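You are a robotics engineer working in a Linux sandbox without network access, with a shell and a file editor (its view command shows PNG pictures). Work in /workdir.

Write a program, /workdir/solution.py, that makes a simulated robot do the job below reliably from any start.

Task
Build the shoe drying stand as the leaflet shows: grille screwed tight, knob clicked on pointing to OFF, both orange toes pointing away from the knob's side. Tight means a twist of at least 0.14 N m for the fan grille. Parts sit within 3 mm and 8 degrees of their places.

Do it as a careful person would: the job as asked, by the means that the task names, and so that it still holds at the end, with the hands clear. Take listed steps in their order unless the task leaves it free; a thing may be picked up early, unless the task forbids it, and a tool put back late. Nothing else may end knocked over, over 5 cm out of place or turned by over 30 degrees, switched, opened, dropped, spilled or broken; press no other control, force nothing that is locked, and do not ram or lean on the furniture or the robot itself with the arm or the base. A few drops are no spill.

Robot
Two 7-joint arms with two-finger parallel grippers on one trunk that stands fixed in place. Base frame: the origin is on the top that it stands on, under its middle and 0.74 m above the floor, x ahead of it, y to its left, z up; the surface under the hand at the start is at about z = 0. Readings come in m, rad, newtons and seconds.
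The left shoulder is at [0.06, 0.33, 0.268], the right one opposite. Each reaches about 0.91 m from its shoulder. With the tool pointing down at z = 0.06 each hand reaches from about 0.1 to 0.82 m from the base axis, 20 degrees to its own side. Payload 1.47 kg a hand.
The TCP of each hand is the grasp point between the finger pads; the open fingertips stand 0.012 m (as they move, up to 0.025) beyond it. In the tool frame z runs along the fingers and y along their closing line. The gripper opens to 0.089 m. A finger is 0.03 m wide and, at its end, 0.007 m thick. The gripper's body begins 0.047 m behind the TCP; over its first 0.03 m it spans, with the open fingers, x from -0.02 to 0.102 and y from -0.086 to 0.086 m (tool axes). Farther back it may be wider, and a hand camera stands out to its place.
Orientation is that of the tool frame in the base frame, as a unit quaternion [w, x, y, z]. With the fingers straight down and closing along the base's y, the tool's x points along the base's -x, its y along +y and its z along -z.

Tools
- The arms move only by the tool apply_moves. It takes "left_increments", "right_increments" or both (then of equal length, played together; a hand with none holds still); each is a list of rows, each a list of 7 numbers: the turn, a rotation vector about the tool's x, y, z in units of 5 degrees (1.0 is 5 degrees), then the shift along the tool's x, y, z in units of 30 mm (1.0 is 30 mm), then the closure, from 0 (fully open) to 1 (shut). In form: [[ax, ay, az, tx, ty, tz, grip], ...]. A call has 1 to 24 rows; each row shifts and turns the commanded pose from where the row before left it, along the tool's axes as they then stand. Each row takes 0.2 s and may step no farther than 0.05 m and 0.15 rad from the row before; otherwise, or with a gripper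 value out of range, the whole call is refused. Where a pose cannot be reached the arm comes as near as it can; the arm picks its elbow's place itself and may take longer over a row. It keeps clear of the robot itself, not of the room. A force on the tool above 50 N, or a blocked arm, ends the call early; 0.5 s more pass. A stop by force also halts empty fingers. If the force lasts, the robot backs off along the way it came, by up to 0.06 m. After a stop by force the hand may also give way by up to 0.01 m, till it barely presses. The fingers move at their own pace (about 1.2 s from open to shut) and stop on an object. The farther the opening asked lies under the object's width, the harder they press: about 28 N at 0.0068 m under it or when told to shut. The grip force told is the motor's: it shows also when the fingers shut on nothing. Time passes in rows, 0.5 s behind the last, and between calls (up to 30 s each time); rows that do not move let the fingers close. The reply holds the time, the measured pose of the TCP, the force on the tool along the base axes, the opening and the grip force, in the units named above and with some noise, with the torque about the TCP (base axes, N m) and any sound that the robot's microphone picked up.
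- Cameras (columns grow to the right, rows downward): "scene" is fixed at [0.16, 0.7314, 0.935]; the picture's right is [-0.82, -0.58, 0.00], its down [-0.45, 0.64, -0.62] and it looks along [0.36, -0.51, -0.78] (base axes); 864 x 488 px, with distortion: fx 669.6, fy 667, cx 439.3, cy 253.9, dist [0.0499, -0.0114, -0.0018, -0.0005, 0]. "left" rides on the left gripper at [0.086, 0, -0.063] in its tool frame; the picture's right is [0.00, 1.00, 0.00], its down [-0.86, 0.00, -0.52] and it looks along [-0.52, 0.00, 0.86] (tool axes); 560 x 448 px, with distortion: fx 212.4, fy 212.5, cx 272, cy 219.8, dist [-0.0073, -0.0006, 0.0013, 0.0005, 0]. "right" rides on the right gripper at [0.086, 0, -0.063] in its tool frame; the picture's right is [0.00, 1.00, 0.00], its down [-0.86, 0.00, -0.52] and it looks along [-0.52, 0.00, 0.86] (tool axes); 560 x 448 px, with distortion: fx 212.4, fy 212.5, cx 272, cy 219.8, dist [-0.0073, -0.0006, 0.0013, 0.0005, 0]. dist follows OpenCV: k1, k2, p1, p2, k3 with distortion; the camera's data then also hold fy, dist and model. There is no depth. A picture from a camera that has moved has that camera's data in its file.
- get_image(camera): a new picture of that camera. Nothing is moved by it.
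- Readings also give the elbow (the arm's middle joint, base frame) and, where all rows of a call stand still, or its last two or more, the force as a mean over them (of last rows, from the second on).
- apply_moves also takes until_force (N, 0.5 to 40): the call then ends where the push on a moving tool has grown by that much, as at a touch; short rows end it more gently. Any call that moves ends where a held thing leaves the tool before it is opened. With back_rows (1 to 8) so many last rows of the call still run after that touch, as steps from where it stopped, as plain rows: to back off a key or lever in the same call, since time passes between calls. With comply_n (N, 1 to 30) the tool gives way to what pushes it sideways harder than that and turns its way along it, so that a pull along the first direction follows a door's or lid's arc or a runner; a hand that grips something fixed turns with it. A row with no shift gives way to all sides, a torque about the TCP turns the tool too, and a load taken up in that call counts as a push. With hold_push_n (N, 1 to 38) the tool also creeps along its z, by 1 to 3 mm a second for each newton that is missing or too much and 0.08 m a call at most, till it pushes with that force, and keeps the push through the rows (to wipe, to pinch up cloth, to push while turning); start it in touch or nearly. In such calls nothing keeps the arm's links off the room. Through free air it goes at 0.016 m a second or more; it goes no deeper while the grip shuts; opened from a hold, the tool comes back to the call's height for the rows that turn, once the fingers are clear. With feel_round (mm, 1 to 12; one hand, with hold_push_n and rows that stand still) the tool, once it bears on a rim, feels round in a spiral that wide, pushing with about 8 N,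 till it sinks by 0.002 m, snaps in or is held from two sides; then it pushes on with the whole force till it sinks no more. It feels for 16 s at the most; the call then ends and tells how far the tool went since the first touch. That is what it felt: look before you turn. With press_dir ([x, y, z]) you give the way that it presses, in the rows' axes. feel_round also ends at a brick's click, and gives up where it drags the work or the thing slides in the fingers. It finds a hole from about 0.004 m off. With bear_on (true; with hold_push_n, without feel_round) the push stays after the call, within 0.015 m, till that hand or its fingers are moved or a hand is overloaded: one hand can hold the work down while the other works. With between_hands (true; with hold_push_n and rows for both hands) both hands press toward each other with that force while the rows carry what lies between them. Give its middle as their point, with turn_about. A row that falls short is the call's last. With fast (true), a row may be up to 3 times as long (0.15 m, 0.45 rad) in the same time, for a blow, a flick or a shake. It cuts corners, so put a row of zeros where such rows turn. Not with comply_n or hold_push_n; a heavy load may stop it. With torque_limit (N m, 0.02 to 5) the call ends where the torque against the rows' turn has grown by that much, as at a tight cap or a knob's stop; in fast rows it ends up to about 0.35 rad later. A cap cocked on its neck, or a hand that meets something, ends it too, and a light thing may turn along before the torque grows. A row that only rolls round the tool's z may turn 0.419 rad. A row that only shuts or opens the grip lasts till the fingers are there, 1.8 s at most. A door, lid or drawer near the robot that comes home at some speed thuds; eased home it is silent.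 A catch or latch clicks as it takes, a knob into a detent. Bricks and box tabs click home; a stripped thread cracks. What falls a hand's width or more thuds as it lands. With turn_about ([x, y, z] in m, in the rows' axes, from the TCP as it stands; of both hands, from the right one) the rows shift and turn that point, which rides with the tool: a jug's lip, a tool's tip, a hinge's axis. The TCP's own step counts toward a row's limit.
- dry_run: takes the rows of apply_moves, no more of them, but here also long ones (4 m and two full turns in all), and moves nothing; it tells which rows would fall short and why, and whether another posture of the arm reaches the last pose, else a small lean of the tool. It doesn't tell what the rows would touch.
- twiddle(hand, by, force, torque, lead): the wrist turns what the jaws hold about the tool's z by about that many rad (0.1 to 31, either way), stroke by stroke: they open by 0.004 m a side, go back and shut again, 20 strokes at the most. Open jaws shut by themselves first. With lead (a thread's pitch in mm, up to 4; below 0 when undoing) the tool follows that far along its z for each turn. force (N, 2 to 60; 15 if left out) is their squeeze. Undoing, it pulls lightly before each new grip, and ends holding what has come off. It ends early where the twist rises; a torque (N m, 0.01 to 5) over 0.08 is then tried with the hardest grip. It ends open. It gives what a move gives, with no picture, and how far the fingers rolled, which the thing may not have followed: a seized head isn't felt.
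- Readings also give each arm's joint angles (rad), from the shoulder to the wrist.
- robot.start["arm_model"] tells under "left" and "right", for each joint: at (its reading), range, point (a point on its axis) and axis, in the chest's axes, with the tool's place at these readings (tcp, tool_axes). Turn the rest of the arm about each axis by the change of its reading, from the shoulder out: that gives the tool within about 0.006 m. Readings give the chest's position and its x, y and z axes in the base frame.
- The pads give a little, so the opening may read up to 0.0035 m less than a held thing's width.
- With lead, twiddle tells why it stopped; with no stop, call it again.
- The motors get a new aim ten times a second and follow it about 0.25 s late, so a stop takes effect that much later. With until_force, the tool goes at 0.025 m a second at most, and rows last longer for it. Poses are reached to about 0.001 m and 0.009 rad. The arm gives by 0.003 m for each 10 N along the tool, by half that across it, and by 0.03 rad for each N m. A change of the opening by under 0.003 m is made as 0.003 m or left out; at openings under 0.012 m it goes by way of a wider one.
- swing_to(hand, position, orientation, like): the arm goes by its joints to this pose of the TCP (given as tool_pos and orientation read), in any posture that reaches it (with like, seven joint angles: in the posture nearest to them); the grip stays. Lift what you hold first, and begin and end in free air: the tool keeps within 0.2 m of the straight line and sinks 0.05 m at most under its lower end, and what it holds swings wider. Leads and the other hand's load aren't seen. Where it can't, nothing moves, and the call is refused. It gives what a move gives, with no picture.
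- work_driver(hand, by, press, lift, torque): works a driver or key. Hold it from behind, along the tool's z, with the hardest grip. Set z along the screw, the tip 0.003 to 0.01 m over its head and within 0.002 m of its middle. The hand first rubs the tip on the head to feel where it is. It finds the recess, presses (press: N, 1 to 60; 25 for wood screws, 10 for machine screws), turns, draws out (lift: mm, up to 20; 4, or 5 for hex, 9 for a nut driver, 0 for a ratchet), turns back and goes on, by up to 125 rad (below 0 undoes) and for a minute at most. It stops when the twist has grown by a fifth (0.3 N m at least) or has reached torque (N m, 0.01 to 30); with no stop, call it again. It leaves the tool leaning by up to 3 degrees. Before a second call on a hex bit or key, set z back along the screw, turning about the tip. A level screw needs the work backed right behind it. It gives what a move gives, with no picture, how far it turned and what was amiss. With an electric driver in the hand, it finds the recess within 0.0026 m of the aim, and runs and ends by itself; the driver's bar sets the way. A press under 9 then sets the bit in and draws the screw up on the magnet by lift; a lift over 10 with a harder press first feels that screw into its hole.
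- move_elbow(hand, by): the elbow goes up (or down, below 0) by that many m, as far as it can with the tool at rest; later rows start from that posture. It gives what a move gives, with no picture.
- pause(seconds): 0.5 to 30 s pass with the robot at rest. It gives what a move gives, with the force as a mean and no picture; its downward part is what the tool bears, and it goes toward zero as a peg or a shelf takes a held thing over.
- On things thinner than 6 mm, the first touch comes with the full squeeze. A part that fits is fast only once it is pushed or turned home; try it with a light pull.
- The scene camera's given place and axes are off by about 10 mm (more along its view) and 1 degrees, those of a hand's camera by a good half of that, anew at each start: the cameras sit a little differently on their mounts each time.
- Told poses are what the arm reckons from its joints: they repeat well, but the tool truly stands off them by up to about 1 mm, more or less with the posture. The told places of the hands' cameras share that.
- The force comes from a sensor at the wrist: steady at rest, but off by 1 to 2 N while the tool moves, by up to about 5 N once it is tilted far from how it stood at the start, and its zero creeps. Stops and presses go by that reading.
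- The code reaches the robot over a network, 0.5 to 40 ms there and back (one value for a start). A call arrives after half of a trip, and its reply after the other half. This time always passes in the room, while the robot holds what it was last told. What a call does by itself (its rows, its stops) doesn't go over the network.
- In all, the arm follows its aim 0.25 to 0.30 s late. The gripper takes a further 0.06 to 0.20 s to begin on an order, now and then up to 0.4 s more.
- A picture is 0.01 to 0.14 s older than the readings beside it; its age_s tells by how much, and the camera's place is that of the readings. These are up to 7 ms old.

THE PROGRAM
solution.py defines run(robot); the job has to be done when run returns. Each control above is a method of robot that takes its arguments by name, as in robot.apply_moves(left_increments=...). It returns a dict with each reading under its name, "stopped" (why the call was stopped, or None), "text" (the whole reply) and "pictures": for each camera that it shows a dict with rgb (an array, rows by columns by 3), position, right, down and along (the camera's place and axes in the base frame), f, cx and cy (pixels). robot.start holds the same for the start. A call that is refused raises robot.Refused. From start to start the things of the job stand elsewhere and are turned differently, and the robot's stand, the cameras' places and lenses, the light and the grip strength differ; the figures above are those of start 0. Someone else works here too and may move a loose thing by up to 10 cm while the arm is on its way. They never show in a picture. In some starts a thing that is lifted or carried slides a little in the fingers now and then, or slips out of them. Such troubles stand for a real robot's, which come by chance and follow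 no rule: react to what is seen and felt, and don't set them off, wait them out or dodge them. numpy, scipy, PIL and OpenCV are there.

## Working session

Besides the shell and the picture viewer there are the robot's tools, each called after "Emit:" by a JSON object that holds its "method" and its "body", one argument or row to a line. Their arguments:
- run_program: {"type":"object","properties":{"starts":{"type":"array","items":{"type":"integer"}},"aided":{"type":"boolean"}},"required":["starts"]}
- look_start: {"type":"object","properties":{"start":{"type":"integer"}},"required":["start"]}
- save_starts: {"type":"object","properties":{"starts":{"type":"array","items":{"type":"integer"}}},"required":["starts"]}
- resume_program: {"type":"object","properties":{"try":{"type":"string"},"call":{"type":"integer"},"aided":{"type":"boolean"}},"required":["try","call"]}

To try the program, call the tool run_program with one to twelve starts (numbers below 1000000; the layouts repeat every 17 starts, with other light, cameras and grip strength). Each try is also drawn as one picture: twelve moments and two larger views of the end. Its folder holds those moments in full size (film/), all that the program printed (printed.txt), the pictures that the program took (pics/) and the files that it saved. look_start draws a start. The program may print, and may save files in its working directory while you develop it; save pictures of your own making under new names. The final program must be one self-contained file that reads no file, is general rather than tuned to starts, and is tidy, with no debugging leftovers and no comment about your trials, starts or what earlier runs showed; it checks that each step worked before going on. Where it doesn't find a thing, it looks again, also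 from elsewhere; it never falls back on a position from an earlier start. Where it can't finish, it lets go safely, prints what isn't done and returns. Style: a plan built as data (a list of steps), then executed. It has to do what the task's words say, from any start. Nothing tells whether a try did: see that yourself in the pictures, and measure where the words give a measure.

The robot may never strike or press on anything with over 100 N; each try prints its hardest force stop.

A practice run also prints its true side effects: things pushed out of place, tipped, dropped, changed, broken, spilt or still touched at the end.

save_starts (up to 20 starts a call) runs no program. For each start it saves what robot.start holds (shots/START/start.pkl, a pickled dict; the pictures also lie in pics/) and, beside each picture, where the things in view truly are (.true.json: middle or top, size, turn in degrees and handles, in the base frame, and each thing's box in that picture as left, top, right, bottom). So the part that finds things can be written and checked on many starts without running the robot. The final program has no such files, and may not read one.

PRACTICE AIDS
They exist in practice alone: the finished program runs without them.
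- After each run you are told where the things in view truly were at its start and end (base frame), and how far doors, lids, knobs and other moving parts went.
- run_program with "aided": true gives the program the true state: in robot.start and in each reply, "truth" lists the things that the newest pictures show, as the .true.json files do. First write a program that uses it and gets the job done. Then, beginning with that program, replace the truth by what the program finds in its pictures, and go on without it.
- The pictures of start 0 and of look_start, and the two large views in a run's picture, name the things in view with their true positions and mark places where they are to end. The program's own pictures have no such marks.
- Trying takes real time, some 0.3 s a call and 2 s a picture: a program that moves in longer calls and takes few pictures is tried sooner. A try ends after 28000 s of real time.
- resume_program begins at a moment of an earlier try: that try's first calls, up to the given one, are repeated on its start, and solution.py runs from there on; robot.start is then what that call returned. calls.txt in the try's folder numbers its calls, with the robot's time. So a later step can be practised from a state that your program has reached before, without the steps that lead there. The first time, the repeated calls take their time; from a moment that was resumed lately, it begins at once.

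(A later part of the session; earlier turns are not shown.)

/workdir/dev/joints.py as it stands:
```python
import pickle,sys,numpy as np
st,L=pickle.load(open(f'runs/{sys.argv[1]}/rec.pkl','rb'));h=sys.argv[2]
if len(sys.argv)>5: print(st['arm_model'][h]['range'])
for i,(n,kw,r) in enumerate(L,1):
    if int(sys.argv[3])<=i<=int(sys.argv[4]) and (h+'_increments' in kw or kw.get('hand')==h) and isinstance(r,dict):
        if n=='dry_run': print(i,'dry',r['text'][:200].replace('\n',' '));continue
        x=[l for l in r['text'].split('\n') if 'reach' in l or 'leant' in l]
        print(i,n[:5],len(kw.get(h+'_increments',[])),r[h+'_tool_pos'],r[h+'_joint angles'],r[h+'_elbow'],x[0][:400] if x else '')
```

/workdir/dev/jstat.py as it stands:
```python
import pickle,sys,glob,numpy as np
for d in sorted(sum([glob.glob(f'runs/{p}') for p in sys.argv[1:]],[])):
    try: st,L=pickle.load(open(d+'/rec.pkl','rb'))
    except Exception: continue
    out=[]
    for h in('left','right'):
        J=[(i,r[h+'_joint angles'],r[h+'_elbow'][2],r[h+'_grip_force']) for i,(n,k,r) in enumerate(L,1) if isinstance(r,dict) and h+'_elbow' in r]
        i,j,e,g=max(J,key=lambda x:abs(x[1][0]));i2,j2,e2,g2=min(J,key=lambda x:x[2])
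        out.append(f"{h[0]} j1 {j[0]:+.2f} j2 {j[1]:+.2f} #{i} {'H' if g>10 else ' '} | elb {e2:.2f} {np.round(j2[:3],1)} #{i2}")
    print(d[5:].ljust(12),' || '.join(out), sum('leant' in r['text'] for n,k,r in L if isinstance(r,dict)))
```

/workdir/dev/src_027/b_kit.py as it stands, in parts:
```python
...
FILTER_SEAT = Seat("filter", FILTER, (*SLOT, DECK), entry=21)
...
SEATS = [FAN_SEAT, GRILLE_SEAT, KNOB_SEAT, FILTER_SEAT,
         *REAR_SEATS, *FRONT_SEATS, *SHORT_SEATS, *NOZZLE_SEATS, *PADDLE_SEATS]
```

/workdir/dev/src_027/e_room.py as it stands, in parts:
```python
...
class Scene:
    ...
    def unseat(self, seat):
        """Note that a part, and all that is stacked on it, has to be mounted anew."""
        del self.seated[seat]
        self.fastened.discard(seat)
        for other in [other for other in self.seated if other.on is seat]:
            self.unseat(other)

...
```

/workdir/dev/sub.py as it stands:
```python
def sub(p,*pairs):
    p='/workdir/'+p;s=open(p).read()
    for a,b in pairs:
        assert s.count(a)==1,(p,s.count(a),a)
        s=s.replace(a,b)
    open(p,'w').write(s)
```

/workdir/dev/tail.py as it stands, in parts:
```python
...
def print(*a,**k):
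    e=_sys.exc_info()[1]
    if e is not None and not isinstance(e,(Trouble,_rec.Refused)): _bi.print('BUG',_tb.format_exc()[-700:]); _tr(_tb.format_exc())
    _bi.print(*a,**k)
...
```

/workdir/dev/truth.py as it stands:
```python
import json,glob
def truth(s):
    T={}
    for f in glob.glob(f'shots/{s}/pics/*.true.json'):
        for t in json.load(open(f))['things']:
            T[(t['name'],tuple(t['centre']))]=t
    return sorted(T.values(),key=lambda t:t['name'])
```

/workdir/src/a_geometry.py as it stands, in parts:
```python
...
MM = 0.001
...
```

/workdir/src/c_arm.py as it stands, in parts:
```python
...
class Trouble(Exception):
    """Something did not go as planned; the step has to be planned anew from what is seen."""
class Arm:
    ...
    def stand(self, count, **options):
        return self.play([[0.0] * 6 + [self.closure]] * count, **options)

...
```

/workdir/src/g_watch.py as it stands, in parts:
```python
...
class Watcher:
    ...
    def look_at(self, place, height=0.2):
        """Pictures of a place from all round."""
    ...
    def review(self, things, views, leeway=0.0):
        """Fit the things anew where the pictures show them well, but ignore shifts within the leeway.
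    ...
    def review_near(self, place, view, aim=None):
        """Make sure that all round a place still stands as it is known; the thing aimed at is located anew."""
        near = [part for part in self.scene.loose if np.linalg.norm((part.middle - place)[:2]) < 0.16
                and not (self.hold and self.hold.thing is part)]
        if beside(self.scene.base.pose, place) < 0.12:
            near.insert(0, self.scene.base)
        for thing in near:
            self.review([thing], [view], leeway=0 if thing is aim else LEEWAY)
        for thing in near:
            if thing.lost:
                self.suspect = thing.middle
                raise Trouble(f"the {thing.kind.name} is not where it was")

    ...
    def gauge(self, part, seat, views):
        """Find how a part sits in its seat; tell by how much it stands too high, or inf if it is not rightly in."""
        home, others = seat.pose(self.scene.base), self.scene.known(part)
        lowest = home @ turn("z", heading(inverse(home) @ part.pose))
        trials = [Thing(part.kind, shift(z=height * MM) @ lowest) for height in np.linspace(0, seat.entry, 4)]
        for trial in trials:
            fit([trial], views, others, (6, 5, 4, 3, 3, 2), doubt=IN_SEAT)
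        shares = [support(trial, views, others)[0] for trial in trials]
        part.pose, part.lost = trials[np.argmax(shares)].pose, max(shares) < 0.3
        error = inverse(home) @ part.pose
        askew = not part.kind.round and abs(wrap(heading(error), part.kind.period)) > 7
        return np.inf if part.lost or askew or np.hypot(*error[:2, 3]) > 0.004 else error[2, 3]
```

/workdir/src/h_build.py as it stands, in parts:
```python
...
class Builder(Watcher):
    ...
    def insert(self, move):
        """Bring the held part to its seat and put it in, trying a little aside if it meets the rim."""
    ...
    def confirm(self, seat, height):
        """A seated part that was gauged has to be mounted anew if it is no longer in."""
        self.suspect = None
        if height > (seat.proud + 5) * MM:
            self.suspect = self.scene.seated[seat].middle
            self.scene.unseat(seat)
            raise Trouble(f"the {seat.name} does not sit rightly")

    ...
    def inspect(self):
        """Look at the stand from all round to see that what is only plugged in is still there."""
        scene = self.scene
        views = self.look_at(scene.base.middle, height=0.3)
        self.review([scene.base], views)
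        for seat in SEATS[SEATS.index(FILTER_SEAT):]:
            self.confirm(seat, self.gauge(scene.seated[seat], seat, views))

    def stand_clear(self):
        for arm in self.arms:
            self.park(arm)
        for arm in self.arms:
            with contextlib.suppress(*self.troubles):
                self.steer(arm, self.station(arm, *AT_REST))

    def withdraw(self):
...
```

```bash
cd /workdir && python dev/jstat.py '029*' | cut -c1-150; tail -50 runs/029_start110/trace.txt | cut -c1-170; ls runs/029_start110 runs/029_start110/pics | head -20
```

```text
029_start108 l j1 -1.48 j2 -0.62 #21   | elb 0.32 [0.4 1.2 0.1] #135 || r j1 +3.00 j2 -0.29 #99 H | elb 0.35 [0.1 1.1 0.1] #90 0
029_start109 l j1 -1.29 j2 +0.50 #21   | elb 0.42 [0.1 0.8 0.2] #324 || r j1 -1.65 j2 -0.93 #48   | elb 0.37 [0.7 1.1 0.9] #62 0
029_start110 l j1 -1.24 j2 -0.59 #21   | elb 0.35 [ 0.1  1.1 -0. ] #144 || r j1 +1.48 j2 -0.72 #181   | elb 0.35 [ 0.5  1.1 -0.1] #169 0
029_start111 l j1 +1.06 j2 -0.36 #1   | elb 0.38 [0.4 1.  0. ] #68 || r j1 +1.05 j2 -0.44 #1   | elb 0.39 [0.2 1.  0.8] #49 0
029_start112 l j1 +1.13 j2 -0.65 #3   | elb 0.42 [-0.3  0.9  0.3] #482 || r j1 -1.10 j2 +0.79 #49   | elb 0.38 [0.2 1.  0.2] #118 0
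029_start113 l j1 -1.44 j2 -0.61 #21   | elb 0.43 [0.4 0.8 0.5] #194 || r j1 +1.34 j2 -0.64 #1   | elb 0.39 [ 0.2  1.  -0.2] #134 0
029_start114 l j1 -1.10 j2 +0.79 #24   | elb 0.38 [ 0.   1.  -0.2] #145 || r j1 -1.77 j2 -0.78 #68   | elb 0.30 [0.3 1.3 0.4] #638 0
029_start115 l j1 -1.10 j2 +0.81 #24   | elb 0.34 [0.2 1.1 0.2] #122 || r j1 +1.45 j2 -0.48 #1   | elb 0.29 [ 0.3  1.3 -0.2] #189 0
029_start116 l j1 -1.46 j2 -0.60 #21   | elb 0.43 [0.1 0.9 0.9] #279 || r j1 +1.45 j2 -0.30 #1   | elb 0.31 [0.  1.3 0.5] #172 0
029_start117 l j1 -1.89 j2 -0.57 #362   | elb 0.41 [-1.3 -1.2  1. ] #354 || r j1 +1.44 j2 -0.41 #1   | elb 0.39 [-0.   1.   0.3] #128 0
029_start118 l j1 +1.64 j2 -0.25 #4   | elb 0.35 [ 0.   1.1 -0.1] #666 || r j1 -1.11 j2 +0.77 #49   | elb 0.29 [ 0.5  1.3 -0.5] #250 0
    gauge nozzle p92 1.3 sup=0.81 err=[ 0.2 -0.4  1.4] yaw=0.2 tilt=0
TAKE #505 t=807.5 paddle left [  0.48 -52.5    0.07  -0.     0.    -8.05] cost 0.0
    held p94 w=0.016 err=[0.7 0.1 0. ] yaw=0.5 tilt=0 grip [-0.2  0.3 72.4]
  INSERT paddle [  0.54 -21.91   0.2   -0.08  -0.08 -73.02] home z=0.2044
    regauge p95 sup=0.83 SLID [ 0.2 -0.  -1.1 -0.  -0.6 -0. ] err=[ 0.7 -0.1  1. ] yaw=0.2 tilt=0
    #522 l {'hold_push_n': 14, 'comply_n': 2} z=0.2042 F=[-1.1, -0.3, 13.9] M=[0.36, 0.13, -0.01] w=0.016
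    gauge paddle p96 0.5 sup=0.81 err=[0.  0.1 0.5] yaw=-0.1 tilt=0
TAKE #526 t=833.9 paddle right [  0.67  59.55   0.07  -0.     0.   -59.28] cost 0.2
  SWING right [-0.073, -0.047, 0.241, 1.649, 0.01, 1.538, 0.499]
     -> [-0.073, -0.047, 0.239, 1.658, 0.012, 1.532, 0.497] [  0.46  10.01   0.38   0.04   0.11 -29.12]
    held p98 w=0.016 err=[-0.1 -0.1  0. ] yaw=-0.5 tilt=0 grip [-0.   0.2 72. ]
  INSERT paddle [ 0.52 22.37  0.2  -0.06  0.41 64.17] home z=0.2040
    regauge p99 sup=0.48  err=[-0.2 -0.4  0. ] yaw=-0.4 tilt=0
    #548 r {'hold_push_n': 14, 'comply_n': 2} z=0.2042 F=[-1.4, -0.2, 13.7] M=[-0.08, 0.02, 0.01] w=0.016
    gauge paddle p100 0.6 sup=0.85 err=[ 0.7 -0.7  0.6] yaw=-0.3 tilt=0
LOOK AT [ 0.59 -0.01  0.04]
    gauge filter p104 0.6 sup=0.76 err=[1.4 0.7 0.6] yaw=-0.3 tilt=0
    gauge rear long duct p104 -0.0 sup=0.76 err=[ 1.  -0.7  0.4] yaw=0.2 tilt=0
    gauge rear long duct p104 3.9 sup=0.83 err=[ 0.5 -0.2  4.3] yaw=-0.1 tilt=0
    gauge front long duct p104 0.0 sup=0.64 err=[ 1.5 -0.8  0.4] yaw=-2.1 tilt=0
    gauge front long duct p104 -0.0 sup=0.69 err=[1.  0.3 0.4] yaw=0.7 tilt=0
    gauge short duct p104 3.2 sup=0.80 err=[ 0.4 -0.5  3.1] yaw=-0.0 tilt=0
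    gauge short duct p104 5.3 sup=0.63 err=[ 0.2 -0.   5.2] yaw=2.3 tilt=0
!!! TROUBLE #561 p104 the short duct does not sit rightly
LOOK AT [ 0.63 -0.07  0.17]
    gauge short duct p108 inf sup=0.80 err=[ 0.3 -0.4  4.5] yaw=-7.8 tilt=0
    gauge short duct p108 inf sup=0.80 err=[ 0.3 -0.5  4.4] yaw=-7.7 tilt=0
TAKE #569 t=899.4 short duct left [  0.69 -35.52   0.19  24.71 -43.47  29.61] cost 4.2
  SWING left [0.063, -0.047, 0.112, 1.658, 0.0, 1.529, -1.258]
     -> [0.063, -0.049, 0.112, 1.66, 0.002, 1.529, -1.255] [  0.46 -10.08   0.38   0.2   -0.12 -71.8 ]
!!! TROUBLE #579 p108 the left arm fell short
LOOK AT [ 0.63 -0.07  0.17]
!!! TROUBLE #580 p108 the left arm fell short
LOOK AT [ 0.63 -0.07  0.17]
  SWING right [-0.796, -0.086, 0.918, 1.663, 0.068, 1.529, -2.149]
     -> [0.084, -0.051, 0.086, 1.662, 0.007, 1.527, -2.094] [  0.46  10.02   0.38   0.12  -0.23 119.67]
    gauge short duct p112 -0.0 sup=0.78 err=[ 0.6  0.6 -0.1] yaw=-3.7 tilt=0
    gauge nozzle p112 0.9 sup=0.74 err=[ 0.1 -0.6  1. ] yaw=-0.8 tilt=0
LOOK AT [ 0.59 -0.01  0.04]
    gauge filter p116 1.3 sup=0.74 err=[1.2 0.7 1.3] yaw=0.1 tilt=0
    gauge rear long duct p116 -0.0 sup=0.76 err=[ 0.8 -0.6  0.4] yaw=0.5 tilt=0
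    gauge rear long duct p116 3.9 sup=0.79 err=[ 0.3 -0.1  4.3] yaw=-0.9 tilt=0
    gauge front long duct p116 -0.0 sup=0.62 err=[ 1.4 -0.6  0.4] yaw=-2.3 tilt=0
    gauge front long duct p116 -0.0 sup=0.67 err=[0.6 0.3 0.4] yaw=0.6 tilt=0
    gauge short duct p116 3.6 sup=0.76 err=[ 0.1 -0.4  3.5] yaw=0.0 tilt=0
    gauge short duct p116 4.7 sup=0.64 err=[0.  0.7 4.6] yaw=0.1 tilt=0
    gauge nozzle p116 1.9 sup=0.67 err=[-0.  -1.3  2. ] yaw=-1.0 tilt=0
    gauge nozzle p116 1.4 sup=0.72 err=[-0.9  0.   1.5] yaw=-0.8 tilt=0
    gauge paddle p116 1.8 sup=0.70 err=[ 0.8 -0.7  1.8] yaw=-0.8 tilt=0
    gauge paddle p116 1.1 sup=0.79 err=[0.3 0.1 1.1] yaw=0.6 tilt=0
runs/029_start110:
calls.txt
cams.pkl
film
film.png
pics
printed.txt
rec.pkl
solution.py
trace.txt

runs/029_start110/pics:
000_left.json
000_left.png
000_right.json
000_right.png
000_scene.json
000_scene.png
006_left.json
006_left.png
```

```bash
cd /workdir && cat dev/t5.py dev/lib.py dev/t_state.py; for r in runs/029*; do echo $r $(tac $r/trace.txt | awk '/LOOK AT/{exit} /gauge/{print}' | tac | sed -E 's/.* p[0-9]+ (\S+) sup=(\S+).*/\1\/\2/'); done
```

```text
import sys;sys.path.insert(0,'/workdir/dev')
from lib import *
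def state(run,n):
    R=Run(run);U=pickle.load(open(R.d+'/updates.pkl','rb'))[n];arms=[Arm(None,h,dict(R.start)) for h in HANDS];sc=Scene(arms)
    for t,(p,l) in zip(sc.things,U['after']): t.pose,t.lost=p,l
    sc.seated={SEATS[i]:sc.things[j] for i,j in U['seated']};sc.table=np.unpackbits(U['table']).reshape(CELLS);return R,U,sc,Planner(arms,sc)
if __name__=='__main__':
  R,U,sc,P=state('023_start1',3);print([t.pose[:3,2] for t in sc.parts if t.kind is KNOB])
  for n in (0,1):
    R,U,sc,P=state('023_start3',n);part=[t for t in sc.parts if t.kind is FAN][0];relief=Relief(sc.obstacles(part))
    H=P.holds(part,relief,False);print(n,part.pose[:3,2],len(H),[len(fit_for(H,r)) for r in FAN.rests]);m=P.restaging(part);print(m and (m.hold.arm.polar(m.hold.tool),m.hold.width,m.goal[2,2]))
    for r in FAN.rests[1:]:
        for yaw in (0,180):
            th=Thing(FAN,shift(.35,.2)@turn('z',yaw+70)@r);H=P.holds(th,Relief([]),False);print('  free',round(r[2,2],2),len(H),[len(fit_for(H,r)) for r in FAN.rests],sorted({round(h.width*1e3) for h in H}))
  R,U,sc,P=state('023_start3',4);V=[R.view(p) for p in U['pics']];Q=Rummage(FAN,V,sc);print(Q.patches())
  c=np.array([.481,.228,.016]);ims=[]
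  for v in V:
    q=v.project(c)[0];r=44;x0,y0=np.clip(q.astype(int)-r,0,np.array(v.size)-2*r);sl=np.s_[y0:y0+2*r,x0:x0+2*r]
    ims+=[cv2.resize(np.dstack([v.colours['pale'][sl]*255,v.uncovered(sc.known())[sl]*128,v.colours['black'][sl]*255]),None,fx=3,fy=3,interpolation=0)]
    rel=np.log((v.rgb[int(q[1])-4,int(q[0])]+4)/(v.camera.table_colour+4));print(rel,v.camera.table_colour)
  u.save('/tmp/a.png',u.grid(ims,4))
import sys,glob,pickle,json,time,os;sys.path.insert(0,'/workdir/dev')
import u
from truth import truth
for _f in sorted(glob.glob('/workdir/src/*.py')): exec(compile(open(_f).read(),_f,'exec'))
np.set_printoptions(suppress=True,precision=2,linewidth=170)
KIND={'drying stand base':BASE,'long air duct':LONG_DUCT,'short air duct':SHORT_DUCT,'shoe nozzle':NOZZLE,'glove paddle':PADDLE,'odor filter':FILTER,'timer knob':KNOB,'fan grille':GRILLE,'fan wheel':FAN}
def true_things(s):
    return [Thing(KIND[t['name']],shift(*t['centre'][:2])@turn('z',t['yaw'])@shift(0,-0.0145 if t['name']=='shoe nozzle' else 0)) for t in truth(s%17)]
def start_of(s):
    d=glob.glob(f'/workdir/runs/01[012]_start{s}')[0];st=pickle.load(open(d+'/log.pkl','rb'))[0]['start']
    st['pictures']={h:json.load(open(d+f'/pics/000_{h}.json')) for h in HANDS};return st
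def load_survey(s,mounts=None):
    d=glob.glob(f'/workdir/runs/01[012]_start{s}')[0];L=pickle.load(open(d+'/log.pkl','rb'));st=start_of(s)
    fs=[f for f in sorted(glob.glob(d+'/pics/*.png')) if not f.split('/')[-1].startswith('000') and 'scene' not in f]
    C={h:Camera(mounts[h].copy() if mounts else np.eye(4)) for h in HANDS};V=[]
    for f,l in zip(fs,[l for l in L if l['tag']=='view']):
        V.append(View({**l['pic'],'rgb':cv2.imread(f)[:,:,::-1]},Arm(None,l['hand'],{**st,**l['read']}),C[l['hand']]))
    for c in C.values(): c.table_colour=np.median(np.vstack([v.rgb[:220:4,::4].reshape(-1,3) for v in V if v.camera is c]),0)
    return V
def draw(v,things,z=2,g=0.8):
    im=cv2.resize(u.gam(v.rgb.clip(0,255),g),None,fx=z,fy=z,interpolation=cv2.INTER_CUBIC)
    for t in things:
        o,w,p,_=v.evidence(t,things,3)
        for q,oo,ww in zip(v.project(p)[0],o,w): cv2.circle(im,tuple(int(x) for x in (q+.5)*z),1 if z>1 else 0,(0,255,0) if abs(oo)<1 and ww>.1 else (255,0,0),-1)
    return im
def perr(a,b):
    p=a.kind.period;return np.r_[(a.pose[:2,3]-b.pose[:2,3])*1000,wrap(heading(a.pose)-heading(b.pose),p) if p else 0]
class Run:
    def __init__(s,d):
        s.d=d=glob.glob(f'/workdir/runs/{d}*')[0];s.start,s.L=pickle.load(open(d+'/rec.pkl','rb'))
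        s.cams={h:Camera(*c) for h,c in pickle.load(open(d+'/cams.pkl','rb')).items()}
        s.files=[f for f in sorted(glob.glob(d+'/pics/*.png'),key=lambda f:int(f.split('/')[-1].split('_')[0])) if not f.split('/')[-1].startswith('000')]
        s.shots=[];rd=dict(s.start);pics=rd['pictures']
        for n,kw,r in s.L:
            if isinstance(r,str): continue
            rd={**rd,**r}
            if n=='get_image': s.shots.append((kw['camera'],r['pictures'][kw['camera']],{**rd,'pictures':pics},r.get('truth')))
    def arm(s,p):
        h,pic,rd,_=s.shots[p-1];a=Arm(None,h,dict(s.start));a.readings=rd;return a
    def view(s,p):
        h,pic,rd,_=s.shots[p-1]
        return View({**pic,'rgb':cv2.imread(s.files[p-1])[:,:,::-1]},s.arm(p),s.cams[h])
    def truth(s,p,kind=None): return [t for t in s.shots[p-1][3] if kind is None or KIND.get(t['name']) is kind]
    def things(s,p,kind=None):
        out=[]
        for t in s.truth(p,kind):
            k=KIND.get(t['name'])
            if k:
                L=np.vstack(k.shape.solids);out.append(Thing(k,shift(*t['centre'])@turn('z',t['yaw'])@shift(*-(L.min(0)+L.max(0))/2)))
        return out
def crop(v,t,r=40,z=6,others=(),g=.8):
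    c=v.project(t.middle)[0];x0,y0=np.clip(c.astype(int)-r,0,np.array(v.size)-2*r)
    im=cv2.resize(u.gam(v.rgb[y0:y0+2*r,x0:x0+2*r],g),None,fx=z,fy=z,interpolation=cv2.INTER_CUBIC)
    for q in v.project(v.contour(t,list(others),1.5)[0])[0]: cv2.circle(im,tuple(int(x) for x in (q-[x0,y0]+.5)*z),1,(0,255,0),-1)
    return im
def nearest(R,p,kind):
    a=R.arm(p);T=R.things(p,kind);return min(T,key=lambda t:np.linalg.norm((t.middle-a.pose[:3,3])*[1,1,.3])) if T else None
"""plan for the loose, not upright parts in the last recorded state of runs"""
import sys;sys.path.insert(0,'/workdir/dev')
from lib import *
K={k.name:k for k in [BASE,LEAFLET,*PARTS]}
for run in sys.argv[1:]:
    R=Run(run);U=pickle.load(open(R.d+'/updates.pkl','rb'))[-1];arms=[Arm(None,h,dict(R.start)) for h in HANDS];sc=Scene(arms)
    for t,(p,l) in zip(sc.things,U['after']): t.pose,t.lost=p,l
    sc.seated={SEATS[i]:sc.things[j] for i,j in U['seated']};sc.table=np.unpackbits(U['table']).reshape(CELLS);P=Planner(arms,sc)
    for part in [t for t in sc.loose if not t.upright]:
        t0=time.time();m=P.restaging(part);t1=time.time();n=P.nudging(part)
        print(run,part.kind.name,part.middle,'holds',len(P.holds(part,Relief(sc.obstacles(part)),False)),'restage',m and (m.hold.arm.polar(m.hold.tool),round(m.goal[2,2],2)),'nudge',n and (n.hold.arm.hand,n.hold.arm.polar(n.hold.tool),(n.goal-part.pose)[:2,3],round(n.cost,1)),f'{t1-t0:.1f} {time.time()-t1:.1f}s')
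runs/029_start108 0.8/0.72 0.0/0.71 1.9/0.79 -0.0/0.52 0.0/0.74 1.6/0.81 0.0/0.73 0.9/0.73 0.8/0.72 0.2/0.76 0.4/0.75
runs/029_start109 1.3/0.73 0.0/0.73 0.0/0.57 0.0/0.60 -0.0/0.56 1.7/0.76 1.6/0.68 0.7/0.77 0.7/0.70 0.2/0.73 0.2/0.75
runs/029_start110 1.3/0.74 -0.0/0.76 3.9/0.79 -0.0/0.62 -0.0/0.67 3.6/0.76 4.7/0.64 1.9/0.67 1.4/0.72 1.8/0.70 1.1/0.79
runs/029_start111 1.2/0.74 0.0/0.67 1.8/0.79 2.4/0.54 0.0/0.70 -0.0/0.72 0.0/0.69 1.0/0.75 0.3/0.73 0.4/0.68 0.2/0.76
runs/029_start112 2.0/0.77 0.0/0.74 -0.0/0.79 0.0/0.66 0.0/0.64 2.7/0.80 2.1/0.72 2.1/0.74 1.5/0.78 1.9/0.79 1.3/0.77
runs/029_start113 2.0/0.73 2.7/0.56 0.0/0.81 0.0/0.59 3.5/0.83 -0.0/0.77 3.5/0.83 2.2/0.80 2.2/0.82 1.3/0.81 2.2/0.81
runs/029_start114 3.2/0.76 0.0/0.81 0.0/0.80 -0.0/0.72 0.3/0.49 1.6/0.77 1.8/0.78 1.5/0.76 1.8/0.81 1.1/0.76 1.6/0.83
runs/029_start115 2.0/0.76 0.0/0.69 1.9/0.82 0.0/0.48 3.8/0.62 2.2/0.78 2.3/0.60 1.4/0.82 1.6/0.81 0.7/0.76 1.8/0.76
runs/029_start116 0.8/0.80 0.0/0.78 3.4/0.84 2.6/0.61 0.0/0.73 1.7/0.83 2.6/0.62 0.8/0.84 0.3/0.82 0.3/0.76 0.6/0.81
runs/029_start117 0.8/0.71 1.6/0.45 -0.0/0.72 0.0/0.57 1.7/0.73 -0.0/0.76 1.7/0.76 0.7/0.78 0.9/0.76 0.1/0.75 0.5/0.76
runs/029_start118 0.5/0.72 -0.0/0.80 1.8/0.82 0.0/0.66 -0.0/0.76 -0.0/0.76 0.0/0.55 0.7/0.71 0.4/0.78 0.1/0.81 -0.2/0.79
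```

```bash
cd /workdir && cat > /tmp/e.py <<'EOF'
import sys,re; sys.path.insert(0,'/workdir/dev')
from sub import sub
sub('src/h_build.py',('''        """Look at the stand from all round to see that what is only plugged in is still there."""
        scene = self.scene
        views = self.look_at(scene.base.middle, height=0.3)
        self.review([scene.base], views)
        for seat in SEATS[SEATS.index(FILTER_SEAT):]:
            self.confirm(seat, self.gauge(scene.seated[seat], seat, views))
''','''        """Look at the stand from all round to see that what is only plugged in is still there.
        Each stack is judged by its top, since that hides how high the parts under it stand."""
        scene = self.scene
        views = self.look_at(scene.base.middle, height=0.3)
        self.review([scene.base], views)
        self.insist_on([scene.base])
        for seat in reversed(SEATS[SEATS.index(FILTER_SEAT):]):
            part, covered = scene.seated[seat], any(other.on is seat for other in scene.seated)
            if not covered and self.gauge(part, seat, views) > seat.entry / 2 * MM:
                self.suspect = part.middle
                scene.unseat(seat)
        if len(scene.seated) < len(SEATS):
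            raise Trouble("a part is no longer in its seat")
'''))
sub('src/g_watch.py',('''        for thing in near:
            if thing.lost:
''','''        self.insist_on(near)

    def insist_on(self, things):
        for thing in things:
            if thing.lost:
'''),('part.kind.period)) > 7\n','part.kind.period)) > 20\n'))
EOF
python /tmp/e.py; python dev/joints.py 029_start108 right 78 112 | cut -c1-150; grep -E "TROUBLE|TAKE|SETDOWN|refit|LOOK" runs/029_start108/trace.txt | cut -c1-130 | head -30
```

```text
81 apply 1 [0.1855, -0.6016, 0.3794] [-2.73, 1.126, 2.445, 2.056, -0.691, 1.995, -1.218] [-0.1531, -0.46, 0.4309] 
82 apply 14 [0.5128, -0.2491, 0.3806] [-1.316, 0.452, 1.841, 1.637, -0.438, 1.627, -1.745] [0.1379, -0.429, 0.538] 
83 swing 0 [0.5133, -0.2502, 0.3798] [0.164, -0.045, 0.012, 1.656, -0.003, 1.532, -2.094] [0.0989, -0.323, 0.5629] 
84 dry every row is in reach
85 dry every row is in reach
86 apply 13 [0.8161, -0.171, 0.3812] [0.093, 0.789, -0.005, 0.717, 0.499, 1.124, -0.824] [0.304, -0.3081, 0.437] 
87 apply 6 [0.8538, -0.1636, 0.1491] [0.108, 1.014, 0.038, 0.96, 0.637, 0.702, -1.093] [0.3351, -0.2981, 0.378] 
88 apply 1 [0.8539, -0.1634, 0.1483] [0.108, 1.016, 0.038, 0.962, 0.637, 0.7, -1.094] [0.3351, -0.2981, 0.378] 
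90 apply 7 [0.8524, -0.1623, 0.0797] [0.106, 1.108, 0.072, 0.983, 0.66, 0.586, -1.14] [0.3441, -0.296, 0.352] 
91 apply 1 [0.8523, -0.1623, 0.0797] [0.106, 1.108, 0.072, 0.981, 0.66, 0.586, -1.138] [0.3441, -0.296, 0.352] 
93 apply 2 [0.8518, -0.1624, 0.0991] [0.108, 1.073, 0.063, 0.991, 0.648, 0.609, -1.117] [0.341, -0.296, 0.362] 
94 apply 3 [0.8521, -0.1625, 0.1982] [0.115, 0.951, 0.021, 0.939, 0.581, 0.766, -0.991] [0.3269, -0.298, 0.3949] 
95 apply 17 [0.2705, 0.0175, 0.1956] [0.761, -0.478, 0.464, 2.843, 1.014, 0.089, -0.778] [-0.024, -0.3769, 0.5499] 
96 apply 3 [0.2707, 0.0175, 0.1152] [2.147, -0.197, -1.0, 2.948, 0.461, -0.445, -0.44] [0.113, -0.3312, 0.5609] 
98 apply 3 [0.2705, 0.0163, 0.0879] [2.883, -0.192, -1.789, 2.948, 0.307, -0.574, -0.344] [0.1379, -0.2979, 0.5541] 
99 apply 7 [0.2713, 0.0168, 0.0791] [3.0, -0.291, -1.88, 2.929, 0.417, -0.637, -0.473] [0.165, -0.294, 0.5439] 
100 apply 1 [0.2713, 0.0168, 0.0791] [3.0, -0.291, -1.881, 2.929, 0.417, -0.639, -0.473] [0.165, -0.294, 0.5439] 
101 apply 4 [0.2707, 0.0165, 0.1489] [1.869, -0.297, -0.569, 2.85, 1.101, -0.33, -0.97] [0.0998, -0.3631, 0.5609] 
103 apply 6 [0.2702, 0.0173, 0.3801] [2.274, -0.559, -0.724, 2.018, 2.354, -1.0, -2.428] [0.1653, -0.4, 0.5371] 
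104 swing 0 [0.5125, -0.2507, 0.3803] [0.311, -0.049, -0.133, 1.658, -0.007, 1.532, -0.014] [0.0979, -0.3249, 0.563] 
105 dry every row is in reach
106 dry every row is in reach
107 apply 7 [0.7083, -0.3049, 0.3809] [0.185, 0.653, -0.236, 0.731, 0.044, 1.625, 0.628] [0.2771, -0.3021, 0.4702] 
108 apply 7 [0.7756, -0.303, 0.1461] [0.182, 0.887, -0.208, 1.018, 0.058, 1.117, 0.653] [0.3171, -0.294, 0.4131] 
109 apply 1 [0.7756, -0.3029, 0.1463] [0.182, 0.887, -0.208, 1.018, 0.058, 1.117, 0.653] [0.317, -0.2941, 0.4142] 
111 apply 7 [0.7775, -0.3026, 0.0815] [0.182, 0.956, -0.197, 1.08, 0.063, 0.983, 0.651] [0.3261, -0.2919, 0.3949] 
112 apply 1 [0.7777, -0.3025, 0.0817] [0.18, 0.949, -0.195, 1.094, 0.063, 0.969, 0.642] [0.3261, -0.292, 0.3972] 
TAKE #41 t=65.0 nozzle left [  0.46 -24.08   0.05  -0.     0.   -44.51] cost 0.2
  SETDOWN [  0.38 -24.63   0.05  -0.1   -0.06  -5.37]
TAKE #65 t=113.9 base left [  0.6  -30.2    0.08  -0.    -0.     0.2 ] cost 0.0
TAKE #78 t=131.3 long duct right [  0.81  11.9    0.08  22.77 -32.88  34.71] cost 1.1
  SETDOWN [  0.41  58.76   0.08   1.02 -39.69   1.17]
TAKE #102 t=176.4 long duct right [  0.72   2.17   0.08  -6.08  -7.94 -37.43] cost 0.2
  SETDOWN [  0.33  43.87   0.08  -2.2   -9.78 -13.89]
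TAKE #123 t=209.2 short duct left [  0.82 -25.88   0.06  -0.42 -30.    -0.81] cost 0.9
  SETDOWN [  0.35 -40.04   0.06 -23.05 -19.47 -49.98]
TAKE #147 t=249.0 fan wheel left [  0.72 -15.05   0.05   0.01 -10.     0.05] cost 0.2
  SETDOWN [  0.57 -56.71   0.05   0.52  -9.83   3.47]
TAKE #167 t=277.2 fan wheel left [  0.57 -56.66   0.05  -0.     0.    -3.34] cost 0.0
TAKE #190 t=301.5 grille left [  0.46 -41.01   0.03  -0.     0.   -18.99] cost 0.0
TAKE #213 t=326.4 grille left [  0.59 -31.87   0.1   -0.    -0.    31.87] cost 0.5
TAKE #226 t=390.2 knob right [  0.43  34.2    0.03  -0.     0.   -79.2 ] cost 0.1
!!! TROUBLE #237 p48 the base is not where it was
LOOK AT [0.59 0.02 0.04]
TAKE #251 t=437.6 knob left [  0.55 -49.87   0.03  -0.    -0.     4.87] cost 0.0
TAKE #289 t=497.4 filter right [ 0.53  4.53  0.05 -0.   -0.   27.98] cost 0.2
!!! TROUBLE #302 p60 the right arm stopped in row 4 (right hand): the held thing left the tool
LOOK AT [ 0.61 -0.14  0.17]
TAKE #312 t=526.2 filter right [  0.46   4.59   0.03   9.08 -49.17  10.46] cost 3.4
  SETDOWN [  0.46  44.87   0.04 -10.44  38.61  15.13]
LOOK AT [ 0.38 -0.03  0.02]
TAKE #338 t=582.8 filter left [  0.47 -48.24   0.05  -0.    -0.    18.15] cost 0.0
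TAKE #367 t=636.6 long duct left [  0.45  -4.34   0.08  -0.     0.   -18.45] cost 0.0
TAKE #389 t=661.8 long duct right [ 0.42 58.68  0.08 -0.   -0.    1.  ] cost 0.0
TAKE #416 t=704.7 long duct left [  0.3   -2.87   0.08  -0.     0.   -36.26] cost 0.0
TAKE #443 t=746.2 long duct right [  0.33  43.78   0.08  -0.     0.   -14.33] cost 0.0
TAKE #470 t=784.6 short duct left [  0.39   4.88   0.06  -0.     0.   -24.08] cost 0.0
```

```bash
cd /workdir && python - <<'EOF'
import glob,re,collections,numpy as np
G=collections.defaultdict(list)
for f in sorted(glob.glob('runs/02[79]*/trace.txt')):
    L=open(f).read().split('\n'); last=max(i for i,l in enumerate(L) if 'INSERT' in l); end=min([i for i,l in enumerate(L) if i>last and 'LOOK AT' in l]+[len(L)])
    for l in L[:end]:
        m=re.match(r'\s+gauge (.*) p\d+ (\S+) sup=(\S+) err=\[(.*)\] yaw=(\S+)',l)
        if m: G[m[1]].append((float(m[2]),float(m[3]),float(m[5])))
for k,v in G.items():
    v=np.array(v); print(k.ljust(16),len(v),'h',np.sort(v[:,0])[[0,-3,-2,-1]],'sup',np.sort(v[:,1])[:3],'yaw',np.sort(abs(v[:,2]))[-3:])
EOF
grep -h -B4 -A3 "not where" runs/029_start1{08,10,11,18}/trace.txt | cut -c1-140; grep -c feel_round runs/029*/trace.txt | tr '\n' ' '; grep -h -E "twiddle|'by'" runs/029*/trace.txt | cut -c1-220
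```

```text
fan wheel        15 h [0.2 2.8 3.1 3.2] sup [0.86 0.87 0.88] yaw [0. 0. 0.]
grille           26 h [0.1 6.7 7.2 8.2] sup [0.79 0.79 0.8 ] yaw [0. 0. 0.]
knob             27 h [0.  2.8 2.9 3.3] sup [0.66 0.67 0.68] yaw [1.5 2.1 2.2]
filter           14 h [0.5 2.1 2.1 3.1] sup [0.64 0.66 0.68] yaw [1.  1.3 1.5]
front long duct  26 h [-1.   1.1  1.3  1.9] sup [0.64 0.65 0.69] yaw [1.3 1.6 1.8]
rear long duct   26 h [-1.5  1.3  1.4  1.5] sup [0.65 0.66 0.67] yaw [1.5 1.5 1.6]
short duct       27 h [-0.8  1.6  2.1  2.5] sup [0.69 0.71 0.74] yaw [0.7 0.8 1.5]
nozzle           26 h [-0.7  1.6  1.7  2.4] sup [0.81 0.82 0.82] yaw [0.8 0.8 1.1]
paddle           26 h [-0.2  1.8  2.1  2.2] sup [0.65 0.65 0.67] yaw [1.  1.3 1.8]
    gauge grille p47 0.4 sup=0.81 err=[-0.3 -0.1  0.5] yaw=0 tilt=0
TAKE #226 t=390.2 knob right [  0.43  34.2    0.03  -0.     0.   -79.2 ] cost 0.1
  SWING right [0.452, -0.052, -0.265, 1.665, -0.017, 1.525, 0.253]
     -> [0.452, -0.054, -0.265, 1.663, -0.016, 1.527, 0.253] [  0.46  10.03   0.38  -0.16  -0.2  -13.81]
!!! TROUBLE #237 p48 the base is not where it was
LOOK AT [0.59 0.02 0.04]
  SWING left [0.037, -0.049, 0.134, 1.66, 0.009, 1.529, -0.211]
     -> [0.035, -0.047, 0.134, 1.658, 0.007, 1.531, -0.211] [  0.46  -9.95   0.38  -0.11   0.   -11.72]
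--
    #85 l {'until_force': 3} z=0.0275 F=[0.2, -0.3, 1.0] M=[0.02, -0.02, 0.0] w=0.0592 force
TAKE #88 t=147.1 base left [  0.64 -30.13   0.08  -0.    -0.     0.13] cost 0.0
      refit base p23 n1 0.01/625 err=[-45.   21.1  -0. ] yaw=-1.8 tilt=0
      refit base p23 n1 0.02/414 err=[-45.   21.1  -0. ] yaw=-1.8 tilt=0
!!! TROUBLE #94 p23 the base is not where it was
LOOK AT [0.65 0.01 0.04]
      refit base p27 n4 0.01/2640 err=[-42.9  21.6  -0. ] yaw=-0.6 tilt=0
TAKE #103 t=169.7 base right [ 0.68 27.48  0.08  0.44 -9.99  2.52] cost 0.1
--
     -> [0.464, -0.049, -0.279, 1.66, -0.016, 1.531, -2.079] [  0.46   9.99   0.38  -0.09   0.07 119.7 ]
TAKE #41 t=64.9 grille right [ 0.72 25.25  0.03  0.83 -9.97  4.75] cost 0.1
      refit grille p15 n1 0.02/657 err=[-10.8 -66.1   0.1] yaw=0 tilt=0
      refit grille p15 n1 0.03/626 err=[-23.3 -53.7   0.1] yaw=0 tilt=0
!!! TROUBLE #47 p15 the grille is not where it was
LOOK AT [ 0.71 -0.02  0.01]
TAKE #56 t=104.5 grille left [  0.72 -23.49   0.03   3.99  -9.17  23.49] cost 0.2
  SWING left [-0.279, -0.052, 0.436, 1.658, 0.023, 1.531, -2.114]
--
  SWING right [0.251, -0.047, -0.07, 1.656, -0.005, 1.534, 2.096]
     -> [0.248, -0.047, -0.073, 1.66, -0.003, 1.529, 2.093] [   0.46    9.89    0.38    0.      0.   -119.68]
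      refit nozzle p33 n1 0.01/273 err=[-81.4 -14.7   0.1] yaw=-11.1 tilt=0
      refit nozzle p33 n1 0.04/275 err=[-58.1 -16.2   0.1] yaw=-12.1 tilt=0
!!! TROUBLE #161 p33 the nozzle is not where it was
LOOK AT [ 0.61 -0.33  0.03]
TAKE #170 t=309.9 nozzle right [ 0.64  1.81  0.05 -0.   -0.   53.75] cost 0.2
    held p39 w=0.034 err=[-1.3 -1.3  0.1] yaw=0.0 tilt=0 grip [ 2.3 -0.  51.2]
runs/029_start108/trace.txt:0 runs/029_start109/trace.txt:0 runs/029_start110/trace.txt:1 runs/029_start111/trace.txt:0 runs/029_start112/trace.txt:0 runs/029_start113/trace.txt:0 runs/029_start114/trace.txt:0 runs/029_start115/trace.txt:1 runs/029_start116/trace.txt:0 runs/029_start117/trace.txt:0 runs/029_start118/trace.txt:0     #223 l {'by': 15, 'force': 20, 'torque': 0.22, 'lead': 3} z=0.1014 F=[0.1, -0.5, 0.3] M=[0.07, 0.01, 0.01] w=0.0737 fingers rolled: 9.617 strokes: 6 stopped: the twist at the wrist rose to the torque asked for
    #165 r {'by': 15, 'force': 20, 'torque': 0.22, 'lead': 3} z=0.1004 F=[0.0, -0.3, -0.1] M=[0.03, 0.01, 0.0] w=0.0741 fingers rolled: 10.873 strokes: 6 stopped: the twist at the wrist rose to the torque asked for
    #240 r {'by': 15, 'force': 20, 'torque': 0.22, 'lead': 3} z=0.1007 F=[-0.1, 0.0, 0.0] M=[0.01, -0.02, 0.0] w=0.0728 fingers rolled: 9.756 strokes: 5 stopped: the twist at the wrist rose to the torque asked for
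    #140 r {'by': 15, 'force': 20, 'torque': 0.22, 'lead': 3} z=0.1023 F=[0.3, 0.5, 0.1] M=[-0.08, 0.04, 0.01] w=0.0735 fingers rolled: 9.512 strokes: 5 stopped: the twist at the wrist rose to the torque asked for
    #199 l {'by': 15, 'force': 20, 'torque': 0.22, 'lead': 3} z=0.1015 F=[0.1, 0.2, 0.3] M=[-0.03, 0.01, 0.0] w=0.0736 fingers rolled: 10.472 strokes: 6 stopped: the twist at the wrist rose to the torque asked for
    #214 r {'by': 15, 'force': 20, 'torque': 0.22, 'lead': 3} z=0.0996 F=[-0.2, -0.4, -0.6] M=[0.05, -0.02, -0.01] w=0.0738 fingers rolled: 9.46 strokes: 6 stopped: the twist at the wrist rose to the torque asked for
    #233 r {'by': 15, 'force': 20, 'torque': 0.22, 'lead': 3} z=0.1027 F=[-0.2, -0.6, 0.7] M=[0.08, -0.04, -0.01] w=0.0736 fingers rolled: 10.873 strokes: 6 stopped: the twist at the wrist rose to the torque asked for
    #264 l {'by': 15, 'force': 20, 'torque': 0.22, 'lead': 3} z=0.1018 F=[0.4, -0.4, -0.7] M=[0.06, 0.04, 0.01] w=0.0733 fingers rolled: 9.564 strokes: 6 stopped: the twist at the wrist rose to the torque asked for
    #253 r {'by': 15, 'force': 20, 'torque': 0.22, 'lead': 3} z=0.0991 F=[-0.3, 0.0, -0.3] M=[-0.01, -0.04, -0.01] w=0.0744 fingers rolled: 9.407 strokes: 6 stopped: the twist at the wrist rose to the torque asked for
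    #202 l {'by': 15, 'force': 20, 'torque': 0.22, 'lead': 3} z=0.1004 F=[-0.2, 0.0, -0.2] M=[0.01, -0.03, -0.03] w=0.0728 fingers rolled: 9.425 strokes: 5 stopped: the twist at the wrist rose to the torque asked for
    #332 l {'by': 15, 'force': 20, 'torque': 0.22, 'lead': 3} z=0.1019 F=[-0.5, -0.8, 0.3] M=[0.13, -0.07, -0.02] w=0.0732 fingers rolled: 9.547 strokes: 6 stopped: the twist at the wrist rose to the torque asked for
```

```bash
cd /workdir && grep -E "gauge (fan|filter)" runs/02[1469]*/trace.txt runs/027*/trace.txt | sed -E 's/runs.|.trace.txt:|yaw.*//g' | awk '{print}' | grep "fan" | cut -c1-90; grep -h -B3 -A8 "PRESS f" runs/02[79]*/trace.txt | cut -c1-150
```

```text
021_start11    gauge fan wheel p36 1.8 sup=0.89 err=[ 0.1 -0.1  1.9] 
021_start12    gauge fan wheel p38 1.8 sup=0.91 err=[ 0.4 -1.4  1.9] 
021_start13    gauge fan wheel p49 1.2 sup=0.88 err=[-0.2 -0.2  1.3] 
021_start14    gauge fan wheel p42 0.9 sup=0.90 err=[-0.3 -1.3  1. ] 
021_start15    gauge fan wheel p32 0.9 sup=0.88 err=[ 0.7 -0.3  1. ] 
021_start16    gauge fan wheel p52 0.3 sup=0.92 err=[ 0.3 -0.   0.4] 
021_start5    gauge fan wheel p24 1.3 sup=0.92 err=[-0.9  0.2  1.4] 
021_start9    gauge fan wheel p22 2.1 sup=0.85 err=[ 0.4 -0.2  2.2] 
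024_start0    gauge fan wheel p18 0.9 sup=0.89 err=[-0.1  0.4  1. ] 
024_start10    gauge fan wheel p32 1.5 sup=0.87 err=[-0.  -1.1  1.6] 
024_start3    gauge fan wheel p18 1.2 sup=0.89 err=[-0.1 -0.2  1.3] 
024_start5    gauge fan wheel p24 1.2 sup=0.92 err=[-0.7 -0.1  1.3] 
024_start8    gauge fan wheel p42 1.0 sup=0.87 err=[-0.  -1.4  1.1] 
024_start9    gauge fan wheel p22 2.6 sup=0.85 err=[ 0.1 -0.7  2.7] 
024_start9    gauge fan wheel p24 1.7 sup=0.84 err=[ 0.1 -0.6  1.8] 
026_start11    gauge fan wheel p65 1.1 sup=0.91 err=[-0.5 -0.6  1.2] 
026_start12    gauge fan wheel p38 2.5 sup=0.88 err=[ 1.  -0.6  2.6] 
026_start12    gauge fan wheel p40 2.4 sup=0.92 err=[ 1.  -0.7  2.5] 
026_start13    gauge fan wheel p44 1.0 sup=0.89 err=[ 0.  -0.4  1.1] 
026_start14    gauge fan wheel p42 0.5 sup=0.89 err=[ 0.3 -0.9  0.6] 
026_start15    gauge fan wheel p32 1.3 sup=0.89 err=[0.3 0.3 1.4] 
026_start16    gauge fan wheel p41 0.5 sup=0.90 err=[ 0.1 -0.8  0.6] 
029_start108    gauge fan wheel p40 0.8 sup=0.90 err=[-0.1 -0.3  0.9] 
029_start109    gauge fan wheel p30 2.2 sup=0.88 err=[ 0.8 -0.5  2.3] 
029_start110    gauge fan wheel p43 1.1 sup=0.90 err=[ 1.3 -0.3  1.2] 
029_start111    gauge fan wheel p27 1.7 sup=0.86 err=[1.  0.2 1.8] 
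029_start112    gauge fan wheel p32 2.2 sup=0.91 err=[-0.   0.2  2.3] 
029_start113    gauge fan wheel p36 1.5 sup=0.91 err=[-0.3 -1.7  1.6] 
029_start114    gauge fan wheel p38 3.1 sup=0.92 err=[ 1.3 -0.6  3.2] 
029_start114    gauge fan wheel p40 2.8 sup=0.92 err=[ 1.2 -0.6  2.9] 
029_start115    gauge fan wheel p44 1.6 sup=0.89 err=[-0.1 -0.3  1.7] 
029_start116    gauge fan wheel p42 0.2 sup=0.92 err=[ 0.2 -1.3  0.3] 
029_start117    gauge fan wheel p34 0.8 sup=0.93 err=[-1.3 -0.   0.9] 
029_start118    gauge fan wheel p56 0.6 sup=0.91 err=[ 0.5 -1.1  0.7] 
027_start16    gauge fan wheel p100 3.2 sup=0.87 err=[ 0.5 -0.6  3.3] 
027_start16    gauge fan wheel p102 0.3 sup=0.92 err=[ 1.  -0.3  0.4] 
027_start4    gauge fan wheel p42 1.6 sup=0.91 err=[ 1.2 -0.6  1.7] 
    #427 r {'hold_push_n': 14, 'feel_round': 4} z=0.0994 F=[-0.8, -0.7, 1.0] M=[0.08, 0.0, 0.0] w=0.0127 the right went: [-0.0018, -0.0012, -0.0007] i
    #428 r {'hold_push_n': 14, 'comply_n': 2} z=0.0993 F=[0.5, -0.4, 13.0] M=[0.07, 0.11, -0.03] w=0.0127
    gauge fan wheel p100 3.2 sup=0.87 err=[ 0.5 -0.6  3.3] yaw=0 tilt=0
  PRESS fan wheel
  SWING right [-1.532, -0.532, 1.288, 1.627, 0.515, 1.672, -0.791]
     -> [0.136, -0.045, 0.037, 1.655, 0.003, 1.532, -0.386] [ 0.46  9.97  0.38  0.23  0.02 21.94]
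    #445 l {'hold_push_n': 22, 'comply_n': 4} z=0.1104 F=[-2.3, 1.7, 21.5] M=[0.11, 0.17, 0.03] w=0.0
    #446 l {'hold_push_n': 30, 'comply_n': 4} z=0.1104 F=[-2.5, 1.5, 31.1] M=[0.09, 0.18, 0.05] w=0.0
    #447 l {'hold_push_n': 38, 'comply_n': 4} z=0.1104 F=[-1.7, 1.1, 38.8] M=[0.09, 0.26, 0.05] w=0.0
    gauge fan wheel p102 0.3 sup=0.92 err=[ 1.  -0.3  0.4] yaw=0 tilt=0
TAKE #450 t=938.9 grille right [ 0.53 20.67  0.03 -0.   -0.   24.33] cost 0.2
    held p104 w=0.0588 err=[-1.  -1.1  0.1] yaw=0 tilt=0 grip [-0.3  0.1 27.6]
--
    #180 r {'hold_push_n': 12, 'comply_n': 2} z=0.1041 F=[1.8, 0.1, -0.2] M=[0.09, -0.1, 0.01] w=0.0137
    #182 r {'hold_push_n': 14, 'comply_n': 2} z=0.1 F=[-1.1, -1.6, 15.1] M=[0.07, -0.01, 0.0] w=0.0137
    gauge fan wheel p38 3.1 sup=0.92 err=[ 1.3 -0.6  3.2] yaw=0 tilt=0
  PRESS fan wheel
    #195 r {'hold_push_n': 22, 'comply_n': 4} z=0.1105 F=[-2.7, -2.4, 21.2] M=[0.01, 0.1, 0.03] w=0.0
    #196 r {'hold_push_n': 30, 'comply_n': 4} z=0.1104 F=[-2.6, -2.3, 30.4] M=[0.04, 0.13, 0.02] w=0.0
    #197 r {'hold_push_n': 38, 'comply_n': 4} z=0.1104 F=[-2.3, -1.4, 38.1] M=[-0.02, 0.14, 0.01] w=0.0
    gauge fan wheel p40 2.8 sup=0.92 err=[ 1.2 -0.6  2.9] yaw=0 tilt=0
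TAKE #200 t=330.2 grille right [ 0.6  34.82  0.03 -0.   -0.   10.18] cost 0.0
    held p42 w=0.0591 err=[-0.9 -2.   0.1] yaw=0 tilt=0 grip [-0.2  0.1 27.6]
  INSERT grille [  0.53  19.22   0.1    0.25  -0.04 -11.98] home z=0.0986
    regauge p43 sup=0.45  err=[-2.1 -0.3  0.1] yaw=0 tilt=0
--
    #330 r {'until_force': 6} z=0.1166 F=[-0.6, 1.0, -1.6] M=[0.15, 0.05, 0.02] w=0.0122 force
    #331 r {'hold_push_n': 14, 'comply_n': 2} z=0.1052 F=[-2.0, -0.8, 14.4] M=[0.02, -0.18, 0.16] w=0.0122
    gauge filter p62 3.1 sup=0.68 err=[-1.5 -1.2  2.1] yaw=-0.6 tilt=1
  PRESS filter
  SWING left [0.063, -0.051, 0.108, 1.662, 0.005, 1.527, -0.67]
     -> [0.061, -0.052, 0.108, 1.663, 0.007, 1.525, -0.67] [  0.46 -10.01   0.38  -0.17  -0.19 -38.14]
    #348 l {'hold_push_n': 22, 'comply_n': 4} z=0.1221 F=[-2.1, 1.4, 21.2] M=[0.12, 0.19, -0.01] w=0.0
    #349 l {'hold_push_n': 30, 'comply_n': 4} z=0.122 F=[-0.9, 0.8, 29.3] M=[0.09, 0.11, 0.02] w=0.0
    #350 l {'hold_push_n': 38, 'comply_n': 4} z=0.122 F=[-1.8, 1.0, 38.7] M=[0.17, 0.29, 0.03] w=0.0
    gauge filter p64 1.7 sup=0.80 err=[-0.3 -0.5  1.7] yaw=0.5 tilt=0
TAKE #353 t=586.4 long duct left [  0.55 -55.29   0.08  -0.     0.    -4.73] cost 0.0
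    held p66 w=0.0339 err=[-1.   0.9  0.4] yaw=-0.5 tilt=0 grip [-0.3  0.2 83.6]
```

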